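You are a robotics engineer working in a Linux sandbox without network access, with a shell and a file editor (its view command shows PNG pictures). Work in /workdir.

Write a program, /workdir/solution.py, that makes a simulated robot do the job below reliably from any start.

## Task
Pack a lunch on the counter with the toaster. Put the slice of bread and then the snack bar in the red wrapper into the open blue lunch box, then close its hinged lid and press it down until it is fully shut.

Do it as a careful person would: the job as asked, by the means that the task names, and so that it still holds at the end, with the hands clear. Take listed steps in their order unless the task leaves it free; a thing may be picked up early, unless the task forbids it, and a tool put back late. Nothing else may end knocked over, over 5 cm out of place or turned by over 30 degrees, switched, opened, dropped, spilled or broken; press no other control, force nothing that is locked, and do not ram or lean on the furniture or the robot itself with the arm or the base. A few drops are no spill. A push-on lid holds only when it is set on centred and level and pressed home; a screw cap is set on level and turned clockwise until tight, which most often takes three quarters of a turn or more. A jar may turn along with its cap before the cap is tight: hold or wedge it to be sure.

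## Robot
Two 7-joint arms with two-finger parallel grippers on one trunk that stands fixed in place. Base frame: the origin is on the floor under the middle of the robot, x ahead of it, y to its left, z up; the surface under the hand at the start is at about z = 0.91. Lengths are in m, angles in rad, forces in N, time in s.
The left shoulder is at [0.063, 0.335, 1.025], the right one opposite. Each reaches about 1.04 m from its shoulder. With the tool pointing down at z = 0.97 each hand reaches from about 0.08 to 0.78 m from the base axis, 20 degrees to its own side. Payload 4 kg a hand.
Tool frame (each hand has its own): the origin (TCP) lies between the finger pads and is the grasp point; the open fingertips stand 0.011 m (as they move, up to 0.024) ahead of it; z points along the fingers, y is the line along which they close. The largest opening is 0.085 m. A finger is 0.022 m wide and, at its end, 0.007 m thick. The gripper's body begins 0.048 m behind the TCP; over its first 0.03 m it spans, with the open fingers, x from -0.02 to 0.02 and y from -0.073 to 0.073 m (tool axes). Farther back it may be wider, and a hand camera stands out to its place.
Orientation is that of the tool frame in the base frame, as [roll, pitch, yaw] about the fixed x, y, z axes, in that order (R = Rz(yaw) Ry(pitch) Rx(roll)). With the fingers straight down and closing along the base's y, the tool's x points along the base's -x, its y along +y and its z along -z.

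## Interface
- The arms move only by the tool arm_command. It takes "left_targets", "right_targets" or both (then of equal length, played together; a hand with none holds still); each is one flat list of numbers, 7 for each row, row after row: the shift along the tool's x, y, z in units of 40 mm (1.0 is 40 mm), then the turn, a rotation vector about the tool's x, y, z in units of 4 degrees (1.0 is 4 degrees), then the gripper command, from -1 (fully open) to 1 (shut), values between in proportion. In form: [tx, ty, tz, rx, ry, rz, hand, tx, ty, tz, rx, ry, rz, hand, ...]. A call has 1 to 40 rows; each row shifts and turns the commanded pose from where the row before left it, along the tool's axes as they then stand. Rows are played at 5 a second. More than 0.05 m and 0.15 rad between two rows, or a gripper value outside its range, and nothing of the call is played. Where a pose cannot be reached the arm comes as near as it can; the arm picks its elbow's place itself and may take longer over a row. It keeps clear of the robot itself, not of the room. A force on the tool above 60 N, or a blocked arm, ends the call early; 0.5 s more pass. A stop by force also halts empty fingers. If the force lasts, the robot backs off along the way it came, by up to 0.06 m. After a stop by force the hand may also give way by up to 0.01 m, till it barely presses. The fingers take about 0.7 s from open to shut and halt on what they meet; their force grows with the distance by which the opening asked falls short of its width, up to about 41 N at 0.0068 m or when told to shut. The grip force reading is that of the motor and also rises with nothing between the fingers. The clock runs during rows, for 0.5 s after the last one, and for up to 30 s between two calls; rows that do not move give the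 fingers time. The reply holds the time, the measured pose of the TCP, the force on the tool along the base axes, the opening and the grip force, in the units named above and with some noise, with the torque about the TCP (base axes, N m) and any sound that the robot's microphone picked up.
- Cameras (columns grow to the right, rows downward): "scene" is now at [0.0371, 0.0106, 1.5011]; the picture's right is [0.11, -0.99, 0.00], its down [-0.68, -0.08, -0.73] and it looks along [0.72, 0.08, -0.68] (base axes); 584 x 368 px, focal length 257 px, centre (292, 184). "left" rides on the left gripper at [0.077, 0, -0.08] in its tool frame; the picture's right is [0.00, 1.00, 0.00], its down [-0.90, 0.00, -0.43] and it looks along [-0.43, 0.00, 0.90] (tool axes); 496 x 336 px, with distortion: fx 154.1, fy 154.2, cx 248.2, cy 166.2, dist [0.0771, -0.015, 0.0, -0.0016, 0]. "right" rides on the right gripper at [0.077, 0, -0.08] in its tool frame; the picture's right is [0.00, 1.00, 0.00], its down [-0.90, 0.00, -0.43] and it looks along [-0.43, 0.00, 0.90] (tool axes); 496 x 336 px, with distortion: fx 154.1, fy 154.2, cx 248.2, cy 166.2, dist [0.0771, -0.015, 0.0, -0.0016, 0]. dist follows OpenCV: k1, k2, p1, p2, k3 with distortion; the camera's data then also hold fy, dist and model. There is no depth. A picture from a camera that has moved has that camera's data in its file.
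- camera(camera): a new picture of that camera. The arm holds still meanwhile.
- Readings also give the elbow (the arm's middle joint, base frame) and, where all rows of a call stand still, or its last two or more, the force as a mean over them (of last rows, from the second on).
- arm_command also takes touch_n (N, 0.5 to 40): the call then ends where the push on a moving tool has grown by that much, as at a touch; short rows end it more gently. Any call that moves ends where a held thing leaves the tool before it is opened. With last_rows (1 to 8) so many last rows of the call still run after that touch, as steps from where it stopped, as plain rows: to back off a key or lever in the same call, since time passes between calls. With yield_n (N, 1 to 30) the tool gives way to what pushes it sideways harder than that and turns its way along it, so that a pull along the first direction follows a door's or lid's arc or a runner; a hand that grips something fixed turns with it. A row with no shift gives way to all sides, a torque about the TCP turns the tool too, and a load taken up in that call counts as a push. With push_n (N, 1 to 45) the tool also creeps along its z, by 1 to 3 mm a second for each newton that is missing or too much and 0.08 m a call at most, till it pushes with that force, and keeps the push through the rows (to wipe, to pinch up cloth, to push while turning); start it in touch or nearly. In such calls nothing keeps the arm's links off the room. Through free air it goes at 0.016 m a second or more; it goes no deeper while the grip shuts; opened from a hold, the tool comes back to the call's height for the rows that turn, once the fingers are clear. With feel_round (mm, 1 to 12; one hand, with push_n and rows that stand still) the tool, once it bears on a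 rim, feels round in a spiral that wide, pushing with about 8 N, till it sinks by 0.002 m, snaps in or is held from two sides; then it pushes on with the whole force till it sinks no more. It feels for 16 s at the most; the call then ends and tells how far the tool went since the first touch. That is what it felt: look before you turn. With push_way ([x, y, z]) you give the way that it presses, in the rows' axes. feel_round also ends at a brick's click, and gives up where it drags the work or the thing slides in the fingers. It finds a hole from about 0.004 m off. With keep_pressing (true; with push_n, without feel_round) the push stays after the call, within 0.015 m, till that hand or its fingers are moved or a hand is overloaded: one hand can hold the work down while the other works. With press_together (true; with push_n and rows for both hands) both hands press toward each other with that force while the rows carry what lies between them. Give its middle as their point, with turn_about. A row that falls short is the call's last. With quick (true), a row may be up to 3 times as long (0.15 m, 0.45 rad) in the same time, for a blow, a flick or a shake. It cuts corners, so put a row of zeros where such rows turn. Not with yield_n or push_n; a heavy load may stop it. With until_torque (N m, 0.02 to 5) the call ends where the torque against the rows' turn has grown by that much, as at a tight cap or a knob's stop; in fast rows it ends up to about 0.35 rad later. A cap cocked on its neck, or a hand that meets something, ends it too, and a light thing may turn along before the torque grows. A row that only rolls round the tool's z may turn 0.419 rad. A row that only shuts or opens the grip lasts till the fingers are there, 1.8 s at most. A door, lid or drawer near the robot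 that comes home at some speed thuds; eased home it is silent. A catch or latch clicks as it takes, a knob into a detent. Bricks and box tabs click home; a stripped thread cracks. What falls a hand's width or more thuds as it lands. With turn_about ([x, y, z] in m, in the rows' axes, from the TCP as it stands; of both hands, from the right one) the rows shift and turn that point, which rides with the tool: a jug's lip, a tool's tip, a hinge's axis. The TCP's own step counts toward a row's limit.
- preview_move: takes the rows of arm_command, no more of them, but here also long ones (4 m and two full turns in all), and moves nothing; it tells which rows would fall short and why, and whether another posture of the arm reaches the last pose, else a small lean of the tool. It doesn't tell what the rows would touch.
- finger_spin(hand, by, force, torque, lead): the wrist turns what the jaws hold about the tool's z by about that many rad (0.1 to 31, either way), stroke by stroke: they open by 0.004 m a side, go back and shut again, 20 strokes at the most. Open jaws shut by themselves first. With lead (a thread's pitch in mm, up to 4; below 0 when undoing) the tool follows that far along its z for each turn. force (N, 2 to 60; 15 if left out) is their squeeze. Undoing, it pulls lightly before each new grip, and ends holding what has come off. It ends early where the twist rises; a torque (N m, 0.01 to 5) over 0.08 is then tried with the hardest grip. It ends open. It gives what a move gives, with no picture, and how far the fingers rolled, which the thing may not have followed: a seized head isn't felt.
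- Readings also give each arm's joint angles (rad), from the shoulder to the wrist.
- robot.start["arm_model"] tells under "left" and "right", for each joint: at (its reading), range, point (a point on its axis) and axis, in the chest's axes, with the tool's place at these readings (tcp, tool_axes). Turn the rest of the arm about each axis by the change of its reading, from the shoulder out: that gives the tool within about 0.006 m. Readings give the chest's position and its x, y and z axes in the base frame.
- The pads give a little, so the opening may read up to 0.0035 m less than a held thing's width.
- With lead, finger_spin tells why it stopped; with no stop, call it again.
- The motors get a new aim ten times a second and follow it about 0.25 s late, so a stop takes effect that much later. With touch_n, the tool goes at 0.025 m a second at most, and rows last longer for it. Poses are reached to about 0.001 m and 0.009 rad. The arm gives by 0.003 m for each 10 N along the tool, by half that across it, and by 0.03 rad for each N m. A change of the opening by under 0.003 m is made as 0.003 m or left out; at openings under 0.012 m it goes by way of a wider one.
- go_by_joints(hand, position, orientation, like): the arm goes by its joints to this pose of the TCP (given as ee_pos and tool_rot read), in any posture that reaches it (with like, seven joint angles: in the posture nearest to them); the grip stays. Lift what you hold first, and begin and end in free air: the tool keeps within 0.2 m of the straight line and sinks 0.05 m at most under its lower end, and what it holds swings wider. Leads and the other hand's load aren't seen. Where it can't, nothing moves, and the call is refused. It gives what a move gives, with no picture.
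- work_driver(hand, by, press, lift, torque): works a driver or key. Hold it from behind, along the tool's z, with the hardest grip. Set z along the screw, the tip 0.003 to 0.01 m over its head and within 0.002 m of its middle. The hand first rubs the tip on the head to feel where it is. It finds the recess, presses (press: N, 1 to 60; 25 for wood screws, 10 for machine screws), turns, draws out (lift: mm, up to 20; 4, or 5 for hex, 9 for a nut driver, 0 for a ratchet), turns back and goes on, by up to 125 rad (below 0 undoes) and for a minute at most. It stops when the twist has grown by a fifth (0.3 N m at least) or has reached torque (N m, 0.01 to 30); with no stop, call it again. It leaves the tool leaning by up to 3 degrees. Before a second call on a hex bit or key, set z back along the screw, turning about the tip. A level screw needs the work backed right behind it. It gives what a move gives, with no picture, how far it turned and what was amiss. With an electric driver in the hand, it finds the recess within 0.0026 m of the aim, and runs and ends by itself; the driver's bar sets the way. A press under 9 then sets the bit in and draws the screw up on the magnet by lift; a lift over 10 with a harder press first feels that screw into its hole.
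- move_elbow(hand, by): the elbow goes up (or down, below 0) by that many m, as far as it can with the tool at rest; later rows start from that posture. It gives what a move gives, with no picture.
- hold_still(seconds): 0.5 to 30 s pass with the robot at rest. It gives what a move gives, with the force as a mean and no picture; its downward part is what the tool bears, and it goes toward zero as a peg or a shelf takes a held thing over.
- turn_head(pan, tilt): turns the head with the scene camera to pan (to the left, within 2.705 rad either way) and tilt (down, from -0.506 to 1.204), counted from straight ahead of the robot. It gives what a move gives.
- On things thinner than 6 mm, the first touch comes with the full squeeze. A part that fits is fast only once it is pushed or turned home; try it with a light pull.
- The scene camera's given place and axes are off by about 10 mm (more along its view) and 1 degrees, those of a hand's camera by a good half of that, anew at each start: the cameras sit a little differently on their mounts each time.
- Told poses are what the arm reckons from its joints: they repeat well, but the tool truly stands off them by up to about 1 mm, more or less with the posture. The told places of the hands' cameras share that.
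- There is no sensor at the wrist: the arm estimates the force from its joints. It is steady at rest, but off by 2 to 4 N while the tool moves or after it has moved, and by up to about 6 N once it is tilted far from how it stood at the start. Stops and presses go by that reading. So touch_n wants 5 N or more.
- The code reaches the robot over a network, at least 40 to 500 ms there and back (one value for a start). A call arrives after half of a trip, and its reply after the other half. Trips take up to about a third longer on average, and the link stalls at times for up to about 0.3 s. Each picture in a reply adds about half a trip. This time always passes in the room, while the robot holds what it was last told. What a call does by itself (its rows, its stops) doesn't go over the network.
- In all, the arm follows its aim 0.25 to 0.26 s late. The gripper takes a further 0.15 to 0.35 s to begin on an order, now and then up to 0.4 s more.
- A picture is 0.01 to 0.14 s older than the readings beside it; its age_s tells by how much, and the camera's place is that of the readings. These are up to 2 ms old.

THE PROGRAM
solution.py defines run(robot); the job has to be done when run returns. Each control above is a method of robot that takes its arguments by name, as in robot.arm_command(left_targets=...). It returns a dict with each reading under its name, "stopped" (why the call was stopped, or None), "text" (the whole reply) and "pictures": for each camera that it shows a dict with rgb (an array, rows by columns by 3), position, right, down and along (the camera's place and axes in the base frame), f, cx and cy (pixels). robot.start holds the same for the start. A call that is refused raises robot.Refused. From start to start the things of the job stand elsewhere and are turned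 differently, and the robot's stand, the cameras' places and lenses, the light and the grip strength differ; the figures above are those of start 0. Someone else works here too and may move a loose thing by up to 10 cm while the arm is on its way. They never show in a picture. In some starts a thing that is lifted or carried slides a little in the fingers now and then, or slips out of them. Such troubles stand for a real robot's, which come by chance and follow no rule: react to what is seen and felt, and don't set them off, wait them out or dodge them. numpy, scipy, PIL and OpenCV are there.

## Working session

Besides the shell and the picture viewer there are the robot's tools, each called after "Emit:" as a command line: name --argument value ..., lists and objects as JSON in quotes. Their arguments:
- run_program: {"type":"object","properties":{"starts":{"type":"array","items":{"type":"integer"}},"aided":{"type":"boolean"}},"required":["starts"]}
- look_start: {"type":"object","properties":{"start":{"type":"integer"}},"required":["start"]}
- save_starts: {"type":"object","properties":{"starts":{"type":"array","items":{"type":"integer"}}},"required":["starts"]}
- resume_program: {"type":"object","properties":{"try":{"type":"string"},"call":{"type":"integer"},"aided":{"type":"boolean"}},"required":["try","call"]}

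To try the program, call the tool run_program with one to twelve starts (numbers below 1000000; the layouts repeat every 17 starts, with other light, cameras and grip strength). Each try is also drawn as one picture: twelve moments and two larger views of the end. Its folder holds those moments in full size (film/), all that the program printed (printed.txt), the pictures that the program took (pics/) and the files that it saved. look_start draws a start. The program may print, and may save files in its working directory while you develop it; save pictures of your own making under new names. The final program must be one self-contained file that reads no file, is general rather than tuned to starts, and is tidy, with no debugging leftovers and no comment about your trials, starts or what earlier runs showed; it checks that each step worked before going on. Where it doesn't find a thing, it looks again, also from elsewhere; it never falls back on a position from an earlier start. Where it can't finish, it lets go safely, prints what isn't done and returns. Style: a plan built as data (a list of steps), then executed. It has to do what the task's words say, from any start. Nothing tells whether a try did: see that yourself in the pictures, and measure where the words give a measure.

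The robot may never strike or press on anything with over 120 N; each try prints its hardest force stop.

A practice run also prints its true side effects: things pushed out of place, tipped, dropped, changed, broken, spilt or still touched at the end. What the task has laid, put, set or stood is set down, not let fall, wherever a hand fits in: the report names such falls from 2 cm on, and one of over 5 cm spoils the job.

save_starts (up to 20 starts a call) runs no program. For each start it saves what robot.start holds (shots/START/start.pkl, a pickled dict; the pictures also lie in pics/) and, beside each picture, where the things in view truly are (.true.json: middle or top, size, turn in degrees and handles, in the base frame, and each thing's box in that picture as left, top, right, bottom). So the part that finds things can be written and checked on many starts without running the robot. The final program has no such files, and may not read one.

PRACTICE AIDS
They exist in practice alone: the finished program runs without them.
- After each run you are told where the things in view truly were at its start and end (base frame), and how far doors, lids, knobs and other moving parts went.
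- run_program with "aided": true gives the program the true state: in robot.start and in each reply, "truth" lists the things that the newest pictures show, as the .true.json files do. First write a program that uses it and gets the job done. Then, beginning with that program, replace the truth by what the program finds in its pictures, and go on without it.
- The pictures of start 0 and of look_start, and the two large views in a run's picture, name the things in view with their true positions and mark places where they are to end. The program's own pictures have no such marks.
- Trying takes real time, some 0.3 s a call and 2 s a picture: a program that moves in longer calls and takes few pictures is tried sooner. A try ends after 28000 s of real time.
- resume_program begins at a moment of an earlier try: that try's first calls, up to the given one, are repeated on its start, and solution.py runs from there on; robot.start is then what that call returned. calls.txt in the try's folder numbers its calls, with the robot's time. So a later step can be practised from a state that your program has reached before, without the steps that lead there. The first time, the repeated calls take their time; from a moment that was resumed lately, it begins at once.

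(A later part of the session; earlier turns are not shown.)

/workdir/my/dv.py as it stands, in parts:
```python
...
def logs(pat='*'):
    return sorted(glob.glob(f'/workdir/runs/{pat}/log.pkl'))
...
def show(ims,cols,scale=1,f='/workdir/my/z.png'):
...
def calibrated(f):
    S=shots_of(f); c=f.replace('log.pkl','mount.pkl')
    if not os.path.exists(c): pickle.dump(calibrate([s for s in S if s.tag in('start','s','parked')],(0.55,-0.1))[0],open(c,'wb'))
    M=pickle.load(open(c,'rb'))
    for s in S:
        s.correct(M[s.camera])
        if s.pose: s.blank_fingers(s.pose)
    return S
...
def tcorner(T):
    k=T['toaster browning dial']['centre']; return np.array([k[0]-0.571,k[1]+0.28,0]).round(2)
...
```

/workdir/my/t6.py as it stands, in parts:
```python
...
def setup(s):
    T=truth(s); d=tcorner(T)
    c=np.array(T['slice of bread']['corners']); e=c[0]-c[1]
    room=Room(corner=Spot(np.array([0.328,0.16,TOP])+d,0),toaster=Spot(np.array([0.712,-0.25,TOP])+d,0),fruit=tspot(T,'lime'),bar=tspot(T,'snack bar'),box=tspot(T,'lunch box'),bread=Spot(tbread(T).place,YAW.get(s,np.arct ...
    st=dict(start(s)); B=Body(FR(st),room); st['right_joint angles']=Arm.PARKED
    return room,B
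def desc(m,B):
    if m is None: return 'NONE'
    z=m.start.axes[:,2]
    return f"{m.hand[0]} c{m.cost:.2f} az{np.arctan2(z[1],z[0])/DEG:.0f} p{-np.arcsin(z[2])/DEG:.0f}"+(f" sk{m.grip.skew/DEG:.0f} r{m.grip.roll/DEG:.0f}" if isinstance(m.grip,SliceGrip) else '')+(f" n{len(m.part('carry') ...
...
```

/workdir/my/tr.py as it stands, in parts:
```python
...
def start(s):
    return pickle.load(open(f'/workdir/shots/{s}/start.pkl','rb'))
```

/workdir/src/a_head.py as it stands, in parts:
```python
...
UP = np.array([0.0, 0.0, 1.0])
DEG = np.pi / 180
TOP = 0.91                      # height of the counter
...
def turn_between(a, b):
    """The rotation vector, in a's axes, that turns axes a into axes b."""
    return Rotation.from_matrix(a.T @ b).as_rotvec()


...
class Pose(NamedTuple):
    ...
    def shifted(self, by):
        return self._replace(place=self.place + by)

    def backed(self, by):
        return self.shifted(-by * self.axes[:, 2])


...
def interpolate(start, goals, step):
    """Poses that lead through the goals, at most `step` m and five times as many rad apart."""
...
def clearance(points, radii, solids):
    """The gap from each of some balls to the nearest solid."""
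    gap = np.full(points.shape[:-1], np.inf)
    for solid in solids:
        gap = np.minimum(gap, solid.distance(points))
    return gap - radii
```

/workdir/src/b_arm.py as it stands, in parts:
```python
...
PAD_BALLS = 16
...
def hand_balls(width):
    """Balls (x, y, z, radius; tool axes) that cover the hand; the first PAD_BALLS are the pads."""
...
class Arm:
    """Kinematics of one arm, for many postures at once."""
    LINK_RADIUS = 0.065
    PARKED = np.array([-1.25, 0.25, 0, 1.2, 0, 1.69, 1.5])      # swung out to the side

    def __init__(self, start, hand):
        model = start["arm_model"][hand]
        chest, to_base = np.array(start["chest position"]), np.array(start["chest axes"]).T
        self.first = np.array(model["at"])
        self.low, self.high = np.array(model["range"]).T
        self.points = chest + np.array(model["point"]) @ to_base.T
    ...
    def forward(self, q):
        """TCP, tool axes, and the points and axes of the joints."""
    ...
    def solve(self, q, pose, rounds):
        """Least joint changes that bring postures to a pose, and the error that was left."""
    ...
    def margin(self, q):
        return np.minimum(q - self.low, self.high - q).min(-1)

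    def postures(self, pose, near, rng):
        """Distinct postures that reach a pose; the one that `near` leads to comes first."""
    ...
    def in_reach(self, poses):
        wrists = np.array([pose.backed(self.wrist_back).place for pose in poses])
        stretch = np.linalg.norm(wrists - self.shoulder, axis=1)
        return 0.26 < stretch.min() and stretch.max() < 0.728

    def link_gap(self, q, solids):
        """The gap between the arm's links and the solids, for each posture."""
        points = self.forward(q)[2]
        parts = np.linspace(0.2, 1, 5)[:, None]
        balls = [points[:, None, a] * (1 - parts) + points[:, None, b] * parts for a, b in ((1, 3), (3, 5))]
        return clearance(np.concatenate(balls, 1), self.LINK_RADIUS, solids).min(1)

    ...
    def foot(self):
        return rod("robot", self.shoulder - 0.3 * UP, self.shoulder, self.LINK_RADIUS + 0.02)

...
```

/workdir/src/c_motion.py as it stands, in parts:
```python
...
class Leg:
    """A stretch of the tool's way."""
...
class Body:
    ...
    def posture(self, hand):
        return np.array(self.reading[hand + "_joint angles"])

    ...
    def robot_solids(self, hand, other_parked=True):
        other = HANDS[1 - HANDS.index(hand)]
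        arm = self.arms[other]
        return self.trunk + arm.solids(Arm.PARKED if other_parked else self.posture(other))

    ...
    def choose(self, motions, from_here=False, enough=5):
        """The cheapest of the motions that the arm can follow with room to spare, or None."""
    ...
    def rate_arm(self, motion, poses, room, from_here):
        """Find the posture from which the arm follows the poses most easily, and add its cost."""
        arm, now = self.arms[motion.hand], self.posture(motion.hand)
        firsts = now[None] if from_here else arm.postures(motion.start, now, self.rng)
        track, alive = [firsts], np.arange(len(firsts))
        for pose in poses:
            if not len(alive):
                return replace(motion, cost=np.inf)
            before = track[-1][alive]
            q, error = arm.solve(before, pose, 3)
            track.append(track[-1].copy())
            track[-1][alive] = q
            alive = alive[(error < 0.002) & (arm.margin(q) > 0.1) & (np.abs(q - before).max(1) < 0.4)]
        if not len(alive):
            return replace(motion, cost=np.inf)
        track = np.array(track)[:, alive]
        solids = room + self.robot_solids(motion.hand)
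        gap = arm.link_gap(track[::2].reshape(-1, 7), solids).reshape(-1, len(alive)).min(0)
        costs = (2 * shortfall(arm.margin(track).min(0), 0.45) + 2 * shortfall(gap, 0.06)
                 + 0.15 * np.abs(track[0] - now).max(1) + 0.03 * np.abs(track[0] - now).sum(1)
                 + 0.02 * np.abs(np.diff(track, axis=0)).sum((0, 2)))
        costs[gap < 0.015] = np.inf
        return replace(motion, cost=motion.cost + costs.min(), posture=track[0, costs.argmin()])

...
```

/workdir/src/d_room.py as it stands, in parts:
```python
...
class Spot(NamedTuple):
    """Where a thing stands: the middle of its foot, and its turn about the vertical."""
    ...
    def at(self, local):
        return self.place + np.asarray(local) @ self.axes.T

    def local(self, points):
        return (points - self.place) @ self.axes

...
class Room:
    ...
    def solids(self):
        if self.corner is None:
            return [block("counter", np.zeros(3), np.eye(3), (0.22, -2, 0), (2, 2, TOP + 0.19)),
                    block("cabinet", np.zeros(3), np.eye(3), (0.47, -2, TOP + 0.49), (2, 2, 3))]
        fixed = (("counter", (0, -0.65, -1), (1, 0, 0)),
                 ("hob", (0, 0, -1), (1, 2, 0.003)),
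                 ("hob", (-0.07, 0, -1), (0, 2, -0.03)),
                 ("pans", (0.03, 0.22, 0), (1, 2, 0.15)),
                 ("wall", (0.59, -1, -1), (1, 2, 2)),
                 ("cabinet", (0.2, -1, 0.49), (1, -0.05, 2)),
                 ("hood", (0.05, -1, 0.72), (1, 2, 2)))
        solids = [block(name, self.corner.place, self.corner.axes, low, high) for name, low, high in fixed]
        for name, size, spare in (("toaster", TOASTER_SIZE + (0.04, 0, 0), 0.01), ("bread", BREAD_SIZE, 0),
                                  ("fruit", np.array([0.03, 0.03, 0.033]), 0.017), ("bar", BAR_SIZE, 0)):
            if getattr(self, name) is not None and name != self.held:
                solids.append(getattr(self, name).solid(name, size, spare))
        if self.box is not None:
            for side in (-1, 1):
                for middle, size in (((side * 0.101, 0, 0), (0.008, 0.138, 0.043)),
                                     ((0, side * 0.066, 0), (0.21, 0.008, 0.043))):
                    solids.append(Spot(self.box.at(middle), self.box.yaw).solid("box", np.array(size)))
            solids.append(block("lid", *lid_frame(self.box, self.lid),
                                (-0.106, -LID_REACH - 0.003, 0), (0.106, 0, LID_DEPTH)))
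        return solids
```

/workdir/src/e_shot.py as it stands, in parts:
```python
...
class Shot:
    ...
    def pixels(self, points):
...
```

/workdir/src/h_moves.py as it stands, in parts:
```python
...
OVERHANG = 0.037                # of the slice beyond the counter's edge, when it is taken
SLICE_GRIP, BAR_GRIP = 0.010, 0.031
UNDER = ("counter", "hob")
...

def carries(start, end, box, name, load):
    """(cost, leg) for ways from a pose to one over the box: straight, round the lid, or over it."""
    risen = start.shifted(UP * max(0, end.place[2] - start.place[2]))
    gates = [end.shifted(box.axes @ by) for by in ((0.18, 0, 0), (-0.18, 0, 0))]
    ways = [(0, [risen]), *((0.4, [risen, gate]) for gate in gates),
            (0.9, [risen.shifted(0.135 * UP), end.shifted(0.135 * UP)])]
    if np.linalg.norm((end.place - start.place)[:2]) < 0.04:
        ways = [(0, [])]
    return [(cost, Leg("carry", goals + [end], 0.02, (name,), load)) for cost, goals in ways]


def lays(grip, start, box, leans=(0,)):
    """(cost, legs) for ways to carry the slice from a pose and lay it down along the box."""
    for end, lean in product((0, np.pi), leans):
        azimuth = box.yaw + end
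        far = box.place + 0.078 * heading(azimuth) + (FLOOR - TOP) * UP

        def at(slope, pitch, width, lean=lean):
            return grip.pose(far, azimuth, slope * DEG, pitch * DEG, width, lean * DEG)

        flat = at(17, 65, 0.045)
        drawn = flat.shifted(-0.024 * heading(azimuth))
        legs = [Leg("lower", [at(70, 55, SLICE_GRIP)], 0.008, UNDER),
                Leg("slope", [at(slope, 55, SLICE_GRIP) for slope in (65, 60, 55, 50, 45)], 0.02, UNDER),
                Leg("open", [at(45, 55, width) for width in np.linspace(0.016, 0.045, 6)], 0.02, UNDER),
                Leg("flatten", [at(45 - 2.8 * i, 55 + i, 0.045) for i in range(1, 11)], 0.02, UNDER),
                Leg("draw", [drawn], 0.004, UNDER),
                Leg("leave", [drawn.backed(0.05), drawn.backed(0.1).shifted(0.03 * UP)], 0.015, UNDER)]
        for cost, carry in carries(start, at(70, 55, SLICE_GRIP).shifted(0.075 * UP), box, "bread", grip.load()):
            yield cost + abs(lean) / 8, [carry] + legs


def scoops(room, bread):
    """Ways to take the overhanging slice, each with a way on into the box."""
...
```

```bash
cd /workdir; cat my/tr.py; cat my/e7.py; cat my/c1.py; ls runs | tail -20; ls shots | head -40
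```

```text
import json, pickle, numpy as np
def truth(s):
    T={}
    for c in ('left','right','scene'):
        for t in json.load(open(f'/workdir/shots/{s}/pics/000_{c}.true.json'))['things']:
            T[t['name']]=t
    return T
def start(s):
    return pickle.load(open(f'/workdir/shots/{s}/start.pkl','rb'))
def run(robot):
    B=Bot(robot); h='left'
    T={t['name']:t for t in robot.start['truth']}
    b=np.array(T['slice of bread']['centre']); c=np.array(T['lunch box']['centre'])
    xe=0.325; oh=0.034; L=0.108
    B.move('right',[0.33,-0.2,1.1])
    W=0.045; z=0.923+tip(W)-0.0025
    B.move(h,[b[0],b[1],z+0.008],down(np.radians(-15)),width=W)
    B.move(h,[b[0],b[1],z],step=0.003)
    g=np.array([xe-oh+0.055,0.05,z])
    B.move(h,g,down(),step=0.006,turn=0.03)
    B.move(h,g+[0,0,0.06],step=0.01); B.pic(h,'edge'); tr(B)
    R=tilted(0,45,1); w=0.065; s=0.026
    B0=np.array([xe-oh,0.05,0.91]); n=R[:,1]*np.sign(R[2,1])
    t0=B0+R[:,2]*s
    B.move(h,g+[-0.03,0,0.16],step=0.03,width=w)
    gbj(B,h,from_tip(t0-R[:,2]*0.07-n*0.008,R,w)+[0,0,0.1],R,[1.164, 0.143, -0.499, 2.183, 0.956-np.pi, -1.161, 2.494-np.pi])
    print(B.last['left_joint angles'])
    B.path(h,[(from_tip(t0-R[:,2]*0.05-n*0.008,R,w),R),(from_tip(t0-n*0.008,R,w),R)],step=0.01)
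    print(B.last['left_joint angles'])
    B.pic(h); tr(B)
    th=np.radians(35)
    arc=lambda a: t0+L*np.array([1-np.cos(a),0,np.sin(a)])
    glide(B,h,lambda u:(from_tip(arc(th*u),R,w),R,w),12,'lift')
    B.pic(h); tr(B)
    G=0.010
    glide(B,h,lambda u:(from_tip(arc(th),R,w+(0.018-w)*u),R,w+(0.018-w)*u),8,'close')
    glide(B,h,lambda u:(from_tip(arc(th),R,G),R,G),4,'close')
    B.pic(h); tr(B)
    B.move(h,B.pose(h)[0]+[0.03,0,0.05],step=0.01)
    B.pic(h); tr(B)
    # place
    floor=0.913
    far=c+[0.08,0,0]; far[2]=floor
    R=tilted(0,55,1)
    def tipat(a,R): return far+L*np.array([-np.cos(a),0,np.sin(a)])+R[:,2]*s
    a0=np.radians(70)
    B.move(h,from_tip(tipat(a0,R),R,G)+[0,0,0.06],R,step=0.02)
    B.pic(h); tr(B); print(B.last['left_joint angles'])
    B.move(h,from_tip(tipat(a0,R),R,G),R,step=0.008)
    B.pic(h); tr(B)
    a1=np.radians(45)
    glide(B,h,lambda u:(from_tip(tipat(a0+(a1-a0)*u,R),R,G),R,G),5,'lay')
    B.pic(h); tr(B)
    w=0.045
    glide(B,h,lambda u:(from_tip(tipat(a1,R),R,G+(w-G)*u),R,G+(w-G)*u),6,'open')
    B.pic(h); tr(B)
    R2=tilted(0,65,1); a2=np.radians(17)
    glide(B,h,lambda u:(from_tip(tipat(a1+(a2-a1)*u,tilted(0,55+10*u,1)),tilted(0,55+10*u,1),w),tilted(0,55+10*u,1),w),10,'lower')
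    B.pic(h); tr(B)
    B.move(h,B.pose(h)[0]+[-0.024,0,0],step=0.004)
    B.pic(h); tr(B)
    B.move(h,B.pose(h)[0]-R2[:,2]*0.08,step=0.015)
    B.pic(h); tr(B); tr(B,'lunch box')
import pickle, time
def run(robot):
    room=Room(); B=Body(robot,room); log=[]
    T={t['name']:t for t in robot.start['truth']}
    def snap(c,tag):
        r=robot.camera(camera=c)
        for t in r.get('truth',[]): T[t['name']]=t
        log.append(dict(tag=tag,cam=c,pic=r['pictures'][c],truth=dict(T),poses={h:tuple(B.pose(h)) for h in HANDS},q={h:B.posture(h) for h in HANDS}))
    for c in ('left','right','scene'):
        log.append(dict(tag='start',cam=c,pic=robot.start['pictures'][c],truth=dict(T),poses={h:tuple(B.pose(h)) for h in HANDS},q={h:B.posture(h) for h in HANDS}))
    def go(ms,tag):
        m=B.choose(ms)
        if m is None: print('no motion',tag); return
        B.reach(m); snap(m.hand,tag)
    V=lambda h,p,az,pi,ro:[Motion(h,Pose(np.array(p),pointing(az*DEG,pi*DEG,ro*DEG),OPEN),[])]
    go(V('right',(0.45,-0.22,1.18),0,70,-90),'s')
    go(V('right',(0.40,-0.10,1.18),0,75,0),'s')
    B.park('right'); snap('scene','parked')
    go(V('left',(0.47,0.05,1.18),0,70,90),'s')
    go(V('left',(0.40,0.0,1.18),0,75,0),'s')
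    go(V('left',(0.47,-0.05,1.18),0,70,-90),'s')
    k=T['toaster browning dial']['centre']; d=np.array([k[0]-0.571,k[1]+0.28,0])
    room.corner=Spot(np.array([0.325,0.155,TOP])+d,0); room.toaster=Spot(np.array([0.712,-0.25,TOP])+d,0)
    sp=lambda n:Spot(np.array([*T[n]['centre'][:2],TOP]),T[n].get('yaw',0)*DEG)
    room.box=sp('lunch box'); room.bar=sp('snack bar'); room.bread=sp('slice of bread'); room.fruit=sp('lime')
    def views(target,dist,pitches,w,azs=range(0,360,30)):
        return [Motion('left',Pose(target,pointing(az*DEG,p*DEG,r*DEG),w).backed(dist),[],(90-p)/100) for az in azs for p in pitches for r in ((0,90,180,270) if p<90 else (0,))]
    go(views(room.bread.place,0.12,(90,),0.045),'bread')
    go(views(room.bar.place,0.12,(90,70),0.06),'bar')
    go(views(room.box.place+0.03*UP,0.16,(75,60,50),OPEN,[room.box.yaw/DEG,room.box.yaw/DEG+180]),'box')
    pickle.dump(log,open('log.pkl','wb'))
006_start0
007_start3
008_start0
009_start0
010_start0
011_start0
012_start0
013_start0
014_start0
015_start102
015_start105
016_start103
016_start104
016_start106
016_start107
016_start109
016_start110
016_start111
016_start113
017_start104
0
1
10
11
12
13
14
15
16
2
3
4
5
6
7
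8
9
```

```bash
cd /workdir/my; cat > why.py <<'EOF'
from t6 import *
def why(B,motion):
    """reason for rejection"""
    room=B.room.solids(); arm=B.arms[motion.hand]
    keys=[motion.start]+[g for l in motion.legs for g in l.goals]
    if not arm.in_reach(keys):
        names=['start']+[l.name for l in motion.legs for g in l.goals]
        st=np.array([np.linalg.norm(p.backed(arm.wrist_back).place-arm.shoulder) for p in keys])
        i=st.argmin() if st.min()<0.26 else st.argmax()
        return f'reach {names[i]} {st[i]:.2f}'
    robot=B.robot_solids(motion.hand)+[arm.foot()]
    poses=[motion.start]; names=['start']
    for leg in motion.legs or [Leg('stay',[motion.start])]:
        way=poses[-1:]+interpolate(poses[-1],leg.goals,0.02)
        places,axes=np.array([p.place for p in way]),np.array([p.axes for p in way])
        solids=(leg.solids or room)+robot
        hand=np.array([hand_balls(p.width) for p in way])
        for s in solids:
            for nm,balls in (('pad',hand[:,:PAD_BALLS]),('hand',hand[:,PAD_BALLS:]),('load',leg.load)):
                if balls is None or (nm!='hand' and s.name in leg.touches): continue
                g=clearance(places[:,None]+balls[...,:3]@axes.transpose(0,2,1),balls[...,3],[s])
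                if nm=='load':
                    g0=clearance(places[:,None]+balls[...,:3]@axes.transpose(0,2,1),balls[...,3],[x for x in solids if x.name not in leg.touches])[0].min()
                    g=g+max(0,0.006-g0)
                if g[1:].min()<0.003:
                    return f'{leg.name}:{nm}{np.unravel_index(g[1:].argmin(),g[1:].shape)[1]}~{s.name} {g[1:].min()*1000:.0f}'
        poses+=way[1:]; names+=[leg.name]*(len(way)-1)
    now=B.posture(motion.hand)
    firsts=arm.postures(motion.start,now,B.rng)
    if not len(firsts): return 'no posture'
    track,alive=[firsts],np.arange(len(firsts))
    for pose,n in zip(poses,names):
        before=track[-1][alive]; q,e=arm.solve(before,pose,3); track.append(track[-1].copy()); track[-1][alive]=q
        alive=alive[(e<0.002)&(arm.margin(q)>0.1)&(np.abs(q-before).max(1)<0.4)]
        if not len(alive): return f'joints {n}'
    track=np.array(track)[:,alive]
    solids=room+B.robot_solids(motion.hand)
    gap=arm.link_gap(track[::2].reshape(-1,7),solids).reshape(-1,len(alive)).min(0)
    if gap.max()<0.015:
        k=gap.argmax(); gs=[(arm.link_gap(track[:,k],[s]).min(),s.name) for s in solids]
        return f'link~{min(gs)[1]} {min(gs)[0]*1000:.0f}'
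    return 'OK'
def tally(B,ms,n=12,hand=None,short=True):
    r=Counter((m.hand[0]+' '+(why(B,m).rsplit(' ',1)[0] if short and why(B,m)[-1].isdigit() else why(B,m))) for m in ms if hand in (None,m.hand))
    return r.most_common(n)
if __name__=='__main__':
    room,B=setup(0)
    g=Spot(room.corner.at((0.0565-OVERHANG,-0.11,0)),0); room.bread=g
    for m in scoops(room,g):
        if m.hand=='left' and m.grip.skew==0: print(desc(m,B),why(B,m))
EOF
OMP_NUM_THREADS=1 python3 why.py
```

```text
l c0.00 az0 p45 sk0 r-90 n2 reach leave 0.97
l c0.40 az0 p45 sk0 r-90 n3 reach leave 0.97
l c0.40 az0 p45 sk0 r-90 n3 reach carry 1.06
l c0.90 az0 p45 sk0 r-90 n3 reach leave 0.97
l c0.00 az0 p45 sk0 r-90 n2 link~cabinet -14
l c0.40 az0 p45 sk0 r-90 n3 link~cabinet -14
l c0.40 az0 p45 sk0 r-90 n3 reach carry 0.83
l c0.90 az0 p45 sk0 r-90 n3 reach carry 0.76
l c0.00 az0 p45 sk0 r90 n2 reach leave 0.97
l c0.40 az0 p45 sk0 r90 n3 reach leave 0.97
l c0.40 az0 p45 sk0 r90 n3 reach carry 1.06
l c0.90 az0 p45 sk0 r90 n3 reach leave 0.97
l c0.00 az0 p45 sk0 r90 n2 lower:hand27~lid -7
l c0.40 az0 p45 sk0 r90 n3 lower:hand27~lid -7
l c0.40 az0 p45 sk0 r90 n3 reach carry 0.83
l c0.90 az0 p45 sk0 r90 n3 reach carry 0.76
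```

```bash
cd /workdir/my; cat > q1.py <<'EOF'
from why import *
room,B=setup(0)
print(room)
g=Spot(room.corner.at((0.0565-OVERHANG,-0.11,0)),0); room.bread=g
ms=[m for m in scoops(room,g) if m.hand=='left' and m.grip.skew==0]
m=ms[4]; arm=B.arms['left']; print(arm.wrist_back, arm.points, arm.tcp)
q=np.array([[1.164, 0.143, -0.499, 2.183, 0.956-np.pi, -1.161, 2.494-np.pi]])
q,e=arm.solve(q,m.start,20); p=m.start
for l in m.legs:
    for x in interpolate(p,l.goals,0.02):
        q,e=arm.solve(q,x,3); p=x
    pts=arm.forward(q)[2][0]
    print(l.name,p.place,q[0].round(2),pts[3],pts[5],sorted((round(arm.link_gap(q,[s])[0],3),s.name) for s in room.solids())[:2])
EOF
OMP_NUM_THREADS=1 python3 q1.py
```

```text
Room(corner=Spot(place=array([0.328, 0.16 , 0.91 ]), yaw=0), toaster=Spot(place=array([ 0.712, -0.25 ,  0.91 ]), yaw=0), fruit=Spot(place=array([ 0.45 , -0.305,  0.91 ]), yaw=-1.5707963267948966), bread=Spot(place=array([0.422, 0.044, 0.91 ]), yaw=-0.22689280275926285), bar=Spot(place=array([ 0.352, -0.134,  0.91 ]), yaw=1.5707963267948966), box=Spot(place=array([0.712, 0.015, 0.91 ]), yaw=3.141592653589793), lid=1.8325957145940461, held=None)
0.3095000646203511 [[0.0601 0.33   0.8964]
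 [0.0626 0.3348 1.0248]
 [0.0826 0.3314 1.2343]
 [0.096  0.3171 1.4439]
 [0.2618 0.2003 1.4924]
 [0.3478 0.1436 1.517 ]
 [0.3478 0.1434 1.3495]] [0.3478 0.1434 1.2075]
enter [0.314  0.05   0.9216] [ 1.13  0.38 -0.4   2.32 -1.85 -0.98 -0.98] [0.131  0.195  1.4171] [0.0951 0.0501 1.1404] [(np.float64(0.222), 'hob'), (np.float64(0.228), 'bread')]
lift [0.3394 0.05   0.9898] [ 1.01  0.2  -0.4   2.21 -2.01 -0.98 -0.61] [0.108  0.2648 1.4378] [0.1204 0.05   1.2085] [(np.float64(0.228), 'hob'), (np.float64(0.23), 'pans')]
close [0.315  0.05   0.9753] [ 1.07  0.23 -0.43  2.25 -2.01 -1.01 -0.72] [0.1095 0.2513 1.4353] [0.096  0.05   1.1941] [(np.float64(0.227), 'hob'), (np.float64(0.23), 'pans')]
clear [0.355  0.05   1.0253] [ 0.95  0.13 -0.39  2.13 -2.09 -0.99 -0.42] [0.0952 0.2906 1.4423] [0.136  0.05   1.2441] [(np.float64(0.23), 'hob'), (np.float64(0.232), 'pans')]
carry [0.7574 0.015  1.0925] [ 0.45  0.79 -0.27  0.73 -2.57 -1.16  0.87] [0.3303 0.2047 1.322 ] [0.5798 0.0148 1.346 ] [(np.float64(-0.011), 'cabinet'), (np.float64(0.163), 'pans')]
lower [0.7574 0.015  1.0175] [ 0.44  0.8  -0.24  0.94 -2.53 -0.95  0.76] [0.3343 0.2053 1.3187] [0.5798 0.0148 1.2709] [(np.float64(0.054), 'cabinet'), (np.float64(0.145), 'lid')]
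slope [0.7176 0.015  0.9921] [ 0.48  0.73 -0.2   1.17 -2.49 -0.83  0.63] [0.3097 0.2068 1.3404] [0.54   0.0148 1.2456] [(np.float64(0.075), 'cabinet'), (np.float64(0.134), 'lid')]
open [0.7335 0.015  0.9999] [ 0.46  0.75 -0.22  1.09 -2.51 -0.87  0.68] [0.3196 0.2066 1.3322] [0.5559 0.0148 1.2534] [(np.float64(0.067), 'cabinet'), (np.float64(0.135), 'lid')]
flatten [0.7077 0.015  0.951 ] [ 0.42  0.82 -0.29  1.04 -2.6  -0.98  0.76] [0.3432 0.2093 1.3117] [0.5768 0.0148 1.2314] [(np.float64(0.079), 'cabinet'), (np.float64(0.114), 'lid')]
draw [0.6837 0.015  0.951 ] [ 0.43  0.77 -0.28  1.14 -2.6  -0.94  0.71] [0.3277 0.2122 1.3274] [0.5528 0.0148 1.2314] [(np.float64(0.081), 'cabinet'), (np.float64(0.119), 'lid')]
leave [0.6415 0.015  1.0716] [ 0.45  0.62 -0.32  1.03 -2.65 -1.2   0.77] [0.2806 0.2286 1.3686] [0.5106 0.0148 1.3521] [(np.float64(-0.014), 'cabinet'), (np.float64(0.183), 'pans')]
```

```bash
cd /workdir/my; cat > q2.py <<'EOF'
from dv import *
ims=[]
for f in logs('016_start109')+logs('015_start102'):
    S=calibrated(f); T=S[0].truth; d=tcorner(T); C=Spot(np.array([0.328,0.16,TOP])+d,0)
    print(f,d,[(s.camera,s.tag) for s in S])
    for s in S:
        if s.tag in('parked',) or (s.tag=='box'):
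            im=s.rgb.copy()
            im=cv2.resize(im,None,fx=1.5,fy=1.5,interpolation=cv2.INTER_CUBIC)
            for a,b in (((0.2,-0.8,0.49),(0.2,-0.05,0.49)),((0.2,-0.05,0.49),(0.59,-0.05,0.49)),((0.2,-0.05,0.49),(0.2,-0.05,0.6))):
                P=C.at(np.linspace(a,b,40)); ok=((P-s.place)@s.axes)[:,2]>0.02
                for p in s.pixels(P)[ok]: cv2.circle(im,tuple(np.int32((p+.5)*1.5)),1,(255,0,255),-1)
            ims.append(im)
show(ims,2)
EOF
OMP_NUM_THREADS=1 python3 q2.py
```

```text
/workdir/runs/016_start109/log.pkl [0.05 0.05 0.  ] [('left', 'start'), ('right', 'start'), ('scene', 'start'), ('right', 's'), ('right', 's'), ('scene', 'parked'), ('left', 's'), ('left', 's'), ('left', 's'), ('left', 'bread'), ('left', 'bar'), ('left', 'box')]
/workdir/runs/015_start102/log.pkl [0. 0. 0.] [('left', 'start'), ('right', 'start'), ('scene', 'start'), ('right', 's'), ('right', 's'), ('scene', 'parked'), ('left', 's'), ('left', 's'), ('left', 's'), ('left', 'bread'), ('left', 'bar')]
```

View /workdir/my/z.png

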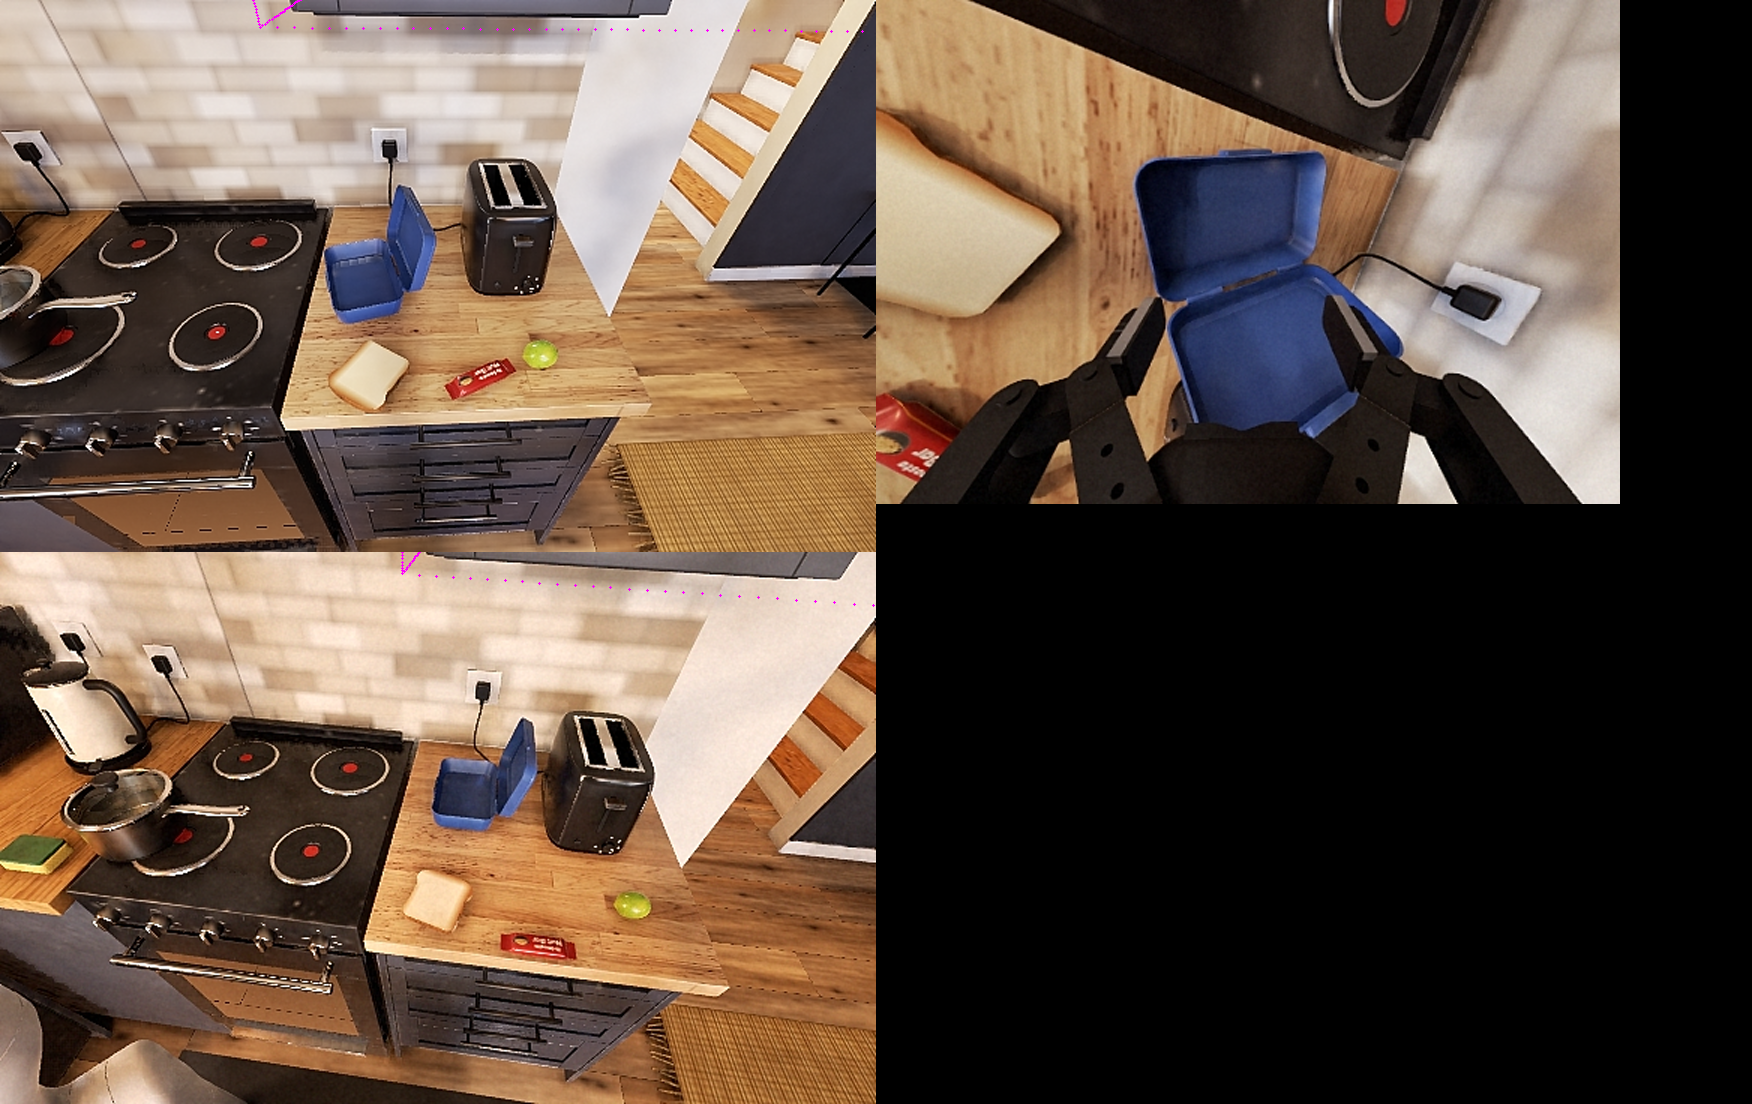

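```bash
cd /workdir; python3 - <<'EOF'
import re
def sub(f,a,b):
    s=open(f).read(); assert a in s,(f,a); open(f,'w').write(s.replace(a,b))
sub('src/d_room.py','("cabinet", (0.2, -1, 0.49), (1, -0.05, 2))','("cabinet", (0.195, -1, 0.498), (1, -0.065, 2))')
sub('src/b_arm.py','LINK_RADIUS = 0.065','LINK_RADIUS = 0.055')
sub('src/b_arm.py','self.LINK_RADIUS + 0.02)','self.LINK_RADIUS + 0.03)')
sub('src/c_motion.py','costs[gap < 0.015]','costs[gap < 0.01]')
sub('my/why.py','gap.max()<0.015','gap.max()<0.01')
sub('src/h_moves.py','Leg("leave", [drawn.backed(0.05), drawn.backed(0.1).shifted(0.03 * UP)], 0.015, UNDER)','Leg("leave", [drawn.backed(0.075)], 0.015, UNDER)')
sub('src/h_moves.py','carries(start, at(70, 55, SLICE_GRIP).shifted(0.075 * UP), box','carries(start, at(70, 47, SLICE_GRIP).shifted(0.068 * UP), box')
EOF
cd my; cat > q3.py <<'EOF'
from why import *
for s in map(int,sys.argv[1:]):
    room,B=setup(s); b=room.box
    print(s,'box',b.place[:2],round(b.yaw/DEG),'corner',room.corner.place[:2])
    g=Spot(room.corner.at((0.0565-OVERHANG,-0.11,0)),0); room.bread=g
    print('  scoop',desc(B.choose(scoops(room,g)),B),[x for x in tally(B,[m for m in scoops(room,g) if m.cost<0.5],20) if 'reach' not in x[0]][:6])
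EOF
OMP_NUM_THREADS=1 python3 q3.py 0 1 2 3 4 5 6 7 8 > /tmp/a & OMP_NUM_THREADS=1 python3 q3.py 9 10 11 12 13 14 15 16 >/tmp/b; wait; cat /tmp/a /tmp/b
```

```text
0 box [0.712 0.015] 180 corner [0.328 0.16 ]
  scoop r c2.43 az0 p45 sk0 r-90 n2 [('r OK', 5), ('l OK', 3), ('l lower:hand27~lid', 2), ('r lower:hand27~lid', 2), ('r carry:hand27~lid', 2), ('r lower:hand20~lid', 1)]
1 box [ 0.668 -0.002] 155 corner [0.328 0.16 ]
  scoop l c2.86 az17 p44 sk12 r-90 n3 [('l carry:load0~lid', 4), ('r carry:load0~lid', 4), ('l carry:hand27~lid', 2), ('r carry:hand27~lid', 2), ('l OK', 1), ('r OK', 1)]
2 box [0.672 0.028] 41 corner [0.328 0.21 ]
  scoop NONE [('r carry:hand27~toaster', 3), ('r carry:pad10~lid', 2), ('r carry:pad8~lid', 2), ('l carry:pad1~lid', 1), ('r carry:pad1~lid', 1), ('l lower:hand24~lid', 1)]
3 box [0.578 0.032] 74 corner [0.278 0.16 ]
  scoop NONE [('l carry:pad4~lid', 4), ('l carry:pad7~lid', 4), ('r carry:pad8~lid', 2), ('r carry:pad11~lid', 2), ('l carry:pad0~lid', 1), ('r carry:pad0~lid', 1)]
4 box [0.662 0.027] -64 corner [0.328 0.21 ]
  scoop l c2.78 az17 p44 sk-12 r90 n2 [('r slope:hand21~toaster', 3), ('l lower:hand24~lid', 2), ('l OK', 2), ('r OK', 2), ('l joints enter', 2), ('r slope:hand24~toaster', 1)]
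5 box [0.76  0.056] 88 corner [0.378 0.21 ]
  scoop NONE [('l carry:pad10~lid', 1), ('r carry:pad8~lid', 1), ('l carry:pad6~lid', 1), ('r carry:pad4~lid', 1), ('r carry:pad11~lid', 1), ('l carry:pad9~lid', 1)]
6 box [0.65  0.059] 176 corner [0.328 0.21 ]
  scoop r c2.26 az0 p45 sk0 r-90 n2 [('r OK', 5), ('l joints enter', 3), ('l lower:hand27~lid', 3), ('r lower:hand27~lid', 2), ('l carry:hand27~lid', 2), ('r carry:hand27~lid', 2)]
7 box [0.674 0.104] -166 corner [0.378 0.21 ]
  scoop r c2.18 az0 p45 sk0 r-90 n2 [('r OK', 5), ('l OK', 3), ('l lower:hand27~lid', 3), ('r lower:hand27~lid', 2), ('l carry:hand27~lid', 2), ('r carry:hand27~lid', 2)]
8 box [0.631 0.107] 43 corner [0.278 0.21 ]
  scoop r c4.43 az-17 p44 sk12 r90 n3 [('l carry:pad2~lid', 2), ('r carry:pad2~lid', 2), ('r enter:hand23~robot', 2), ('l carry:pad1~lid', 2), ('r carry:pad1~lid', 2), ('l carry:pad10~lid', 1)]
9 box [0.651 0.167] -156 corner [0.378 0.26 ]
  scoop r c2.19 az0 p45 sk0 r-90 n2 [('r OK', 3), ('r link~robot', 2), ('r lower:hand27~lid', 2), ('l carry:hand27~lid', 2), ('r carry:hand27~lid', 2), ('l OK', 1)]
10 box [0.637 0.087] 112 corner [0.278 0.21 ]
  scoop r c4.41 az-17 p44 sk12 r90 n3 [('l carry:pad10~lid', 2), ('l carry:load0~lid', 2), ('r enter:hand23~robot', 2), ('l carry:pad9~lid', 2), ('l carry:pad1~toaster', 1), ('r carry:pad4~lid', 1)]
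11 box [0.687 0.073] -177 corner [0.378 0.21 ]
  scoop r c2.17 az0 p45 sk0 r-90 n2 [('r OK', 5), ('l OK', 3), ('l lower:hand27~lid', 2), ('r lower:hand27~lid', 2), ('l carry:hand27~lid', 2), ('r carry:hand27~lid', 2)]
12 box [0.651 0.058] 169 corner [0.328 0.21 ]
  scoop r c2.28 az0 p45 sk0 r-90 n2 [('r OK', 5), ('l joints enter', 2), ('l carry:load6~wall', 2), ('l lower:hand27~lid', 2), ('r lower:hand27~lid', 2), ('l carry:hand27~lid', 2)]
13 box [ 0.63  -0.019] 130 corner [0.328 0.16 ]
  scoop l c2.93 az17 p44 sk12 r-90 n3 [('r carry:hand9~lid', 2), ('l carry:pad0~lid', 1), ('r carry:pad0~lid', 1), ('l OK', 1), ('r carry:pad0~toaster', 1), ('l carry:pad8~lid', 1)]
14 box [0.736 0.11 ] -165 corner [0.378 0.21 ]
  scoop NONE [('r enter:pad1~bar', 4), ('r enter:pad2~bar', 4), ('l enter:pad1~bar', 3), ('l enter:pad2~bar', 3)]
15 box [0.598 0.065] -23 corner [0.278 0.21 ]
  scoop r c2.84 az0 p45 sk0 r90 n2 [('l lower:hand24~lid', 3), ('l joints enter', 3), ('r lower:hand24~lid', 2), ('l link~robot', 2), ('r link~robot', 2), ('r enter:hand23~robot', 2)]
16 box [0.726 0.088] 17 corner [0.378 0.16 ]
  scoop l c2.76 az17 p44 sk-12 r90 n3 [('r carry:load6~lid', 6), ('l carry:load6~lid', 4), ('l lower:hand24~lid', 1), ('r lower:hand24~lid', 1), ('l OK', 1), ('r OK', 1)]
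```

```bash
cd /workdir; python3 - <<'EOF'
s=open('src/h_moves.py').read()
a=s.index('def carries('); b=s.index('def lays(')
s=s[:a]+'''def carries(start, end, box, name, load):
    """(cost, leg) for ways from a pose to one over the box: straight, round the lid, or over it."""
    risen = start.shifted(UP * max(0, end.place[2] - start.place[2]))
    if np.linalg.norm((end.place - start.place)[:2]) < 0.04:
        return [(0, Leg("carry", [end], 0.02, (name,), load))]
    height, turn = risen.place[2] - TOP, turn_between(start.axes, end.axes)
    ways = [[], [risen.place + 0.135 * UP, end.place + 0.135 * UP]]
    for side in (-1, 1):
        gate = box.at((side * 0.19, box.local(end.place)[1] - 0.015, height))
        ways += [[gate], [box.at((side * 0.22, 0.2, height)), gate], [risen.place + 0.135 * UP, gate + 0.135 * UP, gate]]
    legs = []
    for way in ways:
        places = [risen.place, *way, end.place]
        along = np.cumsum(np.linalg.norm(np.diff(places, axis=0), axis=1))
        turned = np.minimum(along / along[max(len(way) - 1, 0)], 1)
        goals = [Pose(place, start.axes @ Rotation.from_rotvec(turn * part).as_matrix(), end.width)
                 for place, part in zip(places[1:], turned)]
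        legs.append((along[-1] + 0.1 * len(way), Leg("carry", [risen] + goals, 0.02, (name,), load)))
    return legs


'''+s[b:]
open('src/h_moves.py','w').write(s)
EOF
cd my; sed -i 's/if m.cost<0.5/if m.cost<1.5/' q3.py
OMP_NUM_THREADS=1 python3 q3.py 1 2 3 4 5 > /tmp/a & OMP_NUM_THREADS=1 python3 q3.py 8 10 13 15 16 >/tmp/b; wait; cat /tmp/a /tmp/b
```

```text
1 box [ 0.668 -0.002] 155 corner [0.328 0.16 ]
  scoop l c2.98 az17 p44 sk12 r-90 n3 [('l carry:hand27~lid', 8), ('r carry:hand27~lid', 8), ('r carry:load0~lid', 6), ('l carry:hand23~cabinet', 6), ('l OK', 6), ('r OK', 6)]
2 box [0.672 0.028] 41 corner [0.328 0.21 ]
  scoop NONE [('r carry:hand23~cabinet', 8), ('r carry:pad0~toaster', 6), ('r carry:pad3~toaster', 6), ('r carry:pad12~toaster', 5), ('r carry:pad15~toaster', 5), ('r carry:pad9~toaster', 3)]
3 box [0.578 0.032] 74 corner [0.278 0.16 ]
  scoop r c4.64 az-17 p44 sk12 r90 n4 [('r carry:hand23~cabinet', 14), ('r carry:pad12~toaster', 9), ('r carry:pad15~toaster', 9), ('l carry:hand23~cabinet', 6), ('l link~robot', 5), ('l carry:hand27~lid', 5)]
4 box [0.662 0.027] -64 corner [0.328 0.21 ]
  scoop l c3.12 az17 p44 sk-12 r90 n2 [('r carry:hand23~cabinet', 8), ('r slope:hand21~toaster', 8), ('l carry:hand23~cabinet', 6), ('l lower:hand24~lid', 4), ('l link~robot', 4), ('l joints enter', 4)]
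5 box [0.76  0.056] 88 corner [0.378 0.21 ]
  scoop NONE [('l carry:pad1~lid', 2), ('r carry:pad10~toaster', 2), ('r carry:pad0~toaster', 2), ('r carry:hand23~cabinet', 2), ('l carry:hand23~cabinet', 2), ('l carry:pad0~toaster', 2)]
8 box [0.631 0.107] 43 corner [0.278 0.21 ]
  scoop NONE [('r carry:hand27~toaster', 11), ('r carry:hand23~cabinet', 10), ('r enter:hand23~robot', 10), ('l carry:hand23~cabinet', 6), ('l carry:hand27~lid', 6), ('l carry:hand27~toaster', 5)]
10 box [0.637 0.087] 112 corner [0.278 0.21 ]
  scoop r c4.35 az-17 p44 sk12 r90 n4 [('r enter:hand23~robot', 14), ('l carry:hand23~cabinet', 8), ('l carry:hand27~lid', 5), ('l carry:pad1~toaster', 3), ('l carry:pad0~toaster', 3), ('l joints enter', 3)]
13 box [ 0.63  -0.019] 130 corner [0.328 0.16 ]
  scoop l c3.64 az0 p45 sk0 r-90 n4 [('r carry:hand23~cabinet', 8), ('r carry:hand24~lid', 7), ('l carry:hand23~cabinet', 6), ('l OK', 6), ('r lower:hand20~lid', 6), ('l carry:hand27~lid', 6)]
15 box [0.598 0.065] -23 corner [0.278 0.21 ]
  scoop r c3.22 az0 p45 sk0 r90 n2 [('l link~robot', 9), ('l carry:hand23~cabinet', 8), ('r link~robot', 8), ('r enter:hand23~robot', 8), ('r carry:hand23~cabinet', 6), ('l lower:hand24~lid', 5)]
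16 box [0.726 0.088] 17 corner [0.378 0.16 ]
  scoop l c2.84 az17 p44 sk-12 r90 n3 [('l OK', 9), ('r OK', 9), ('r carry:load6~lid', 6), ('l carry:load6~lid', 4), ('l lower:hand24~lid', 3), ('r lower:hand24~lid', 3)]
```

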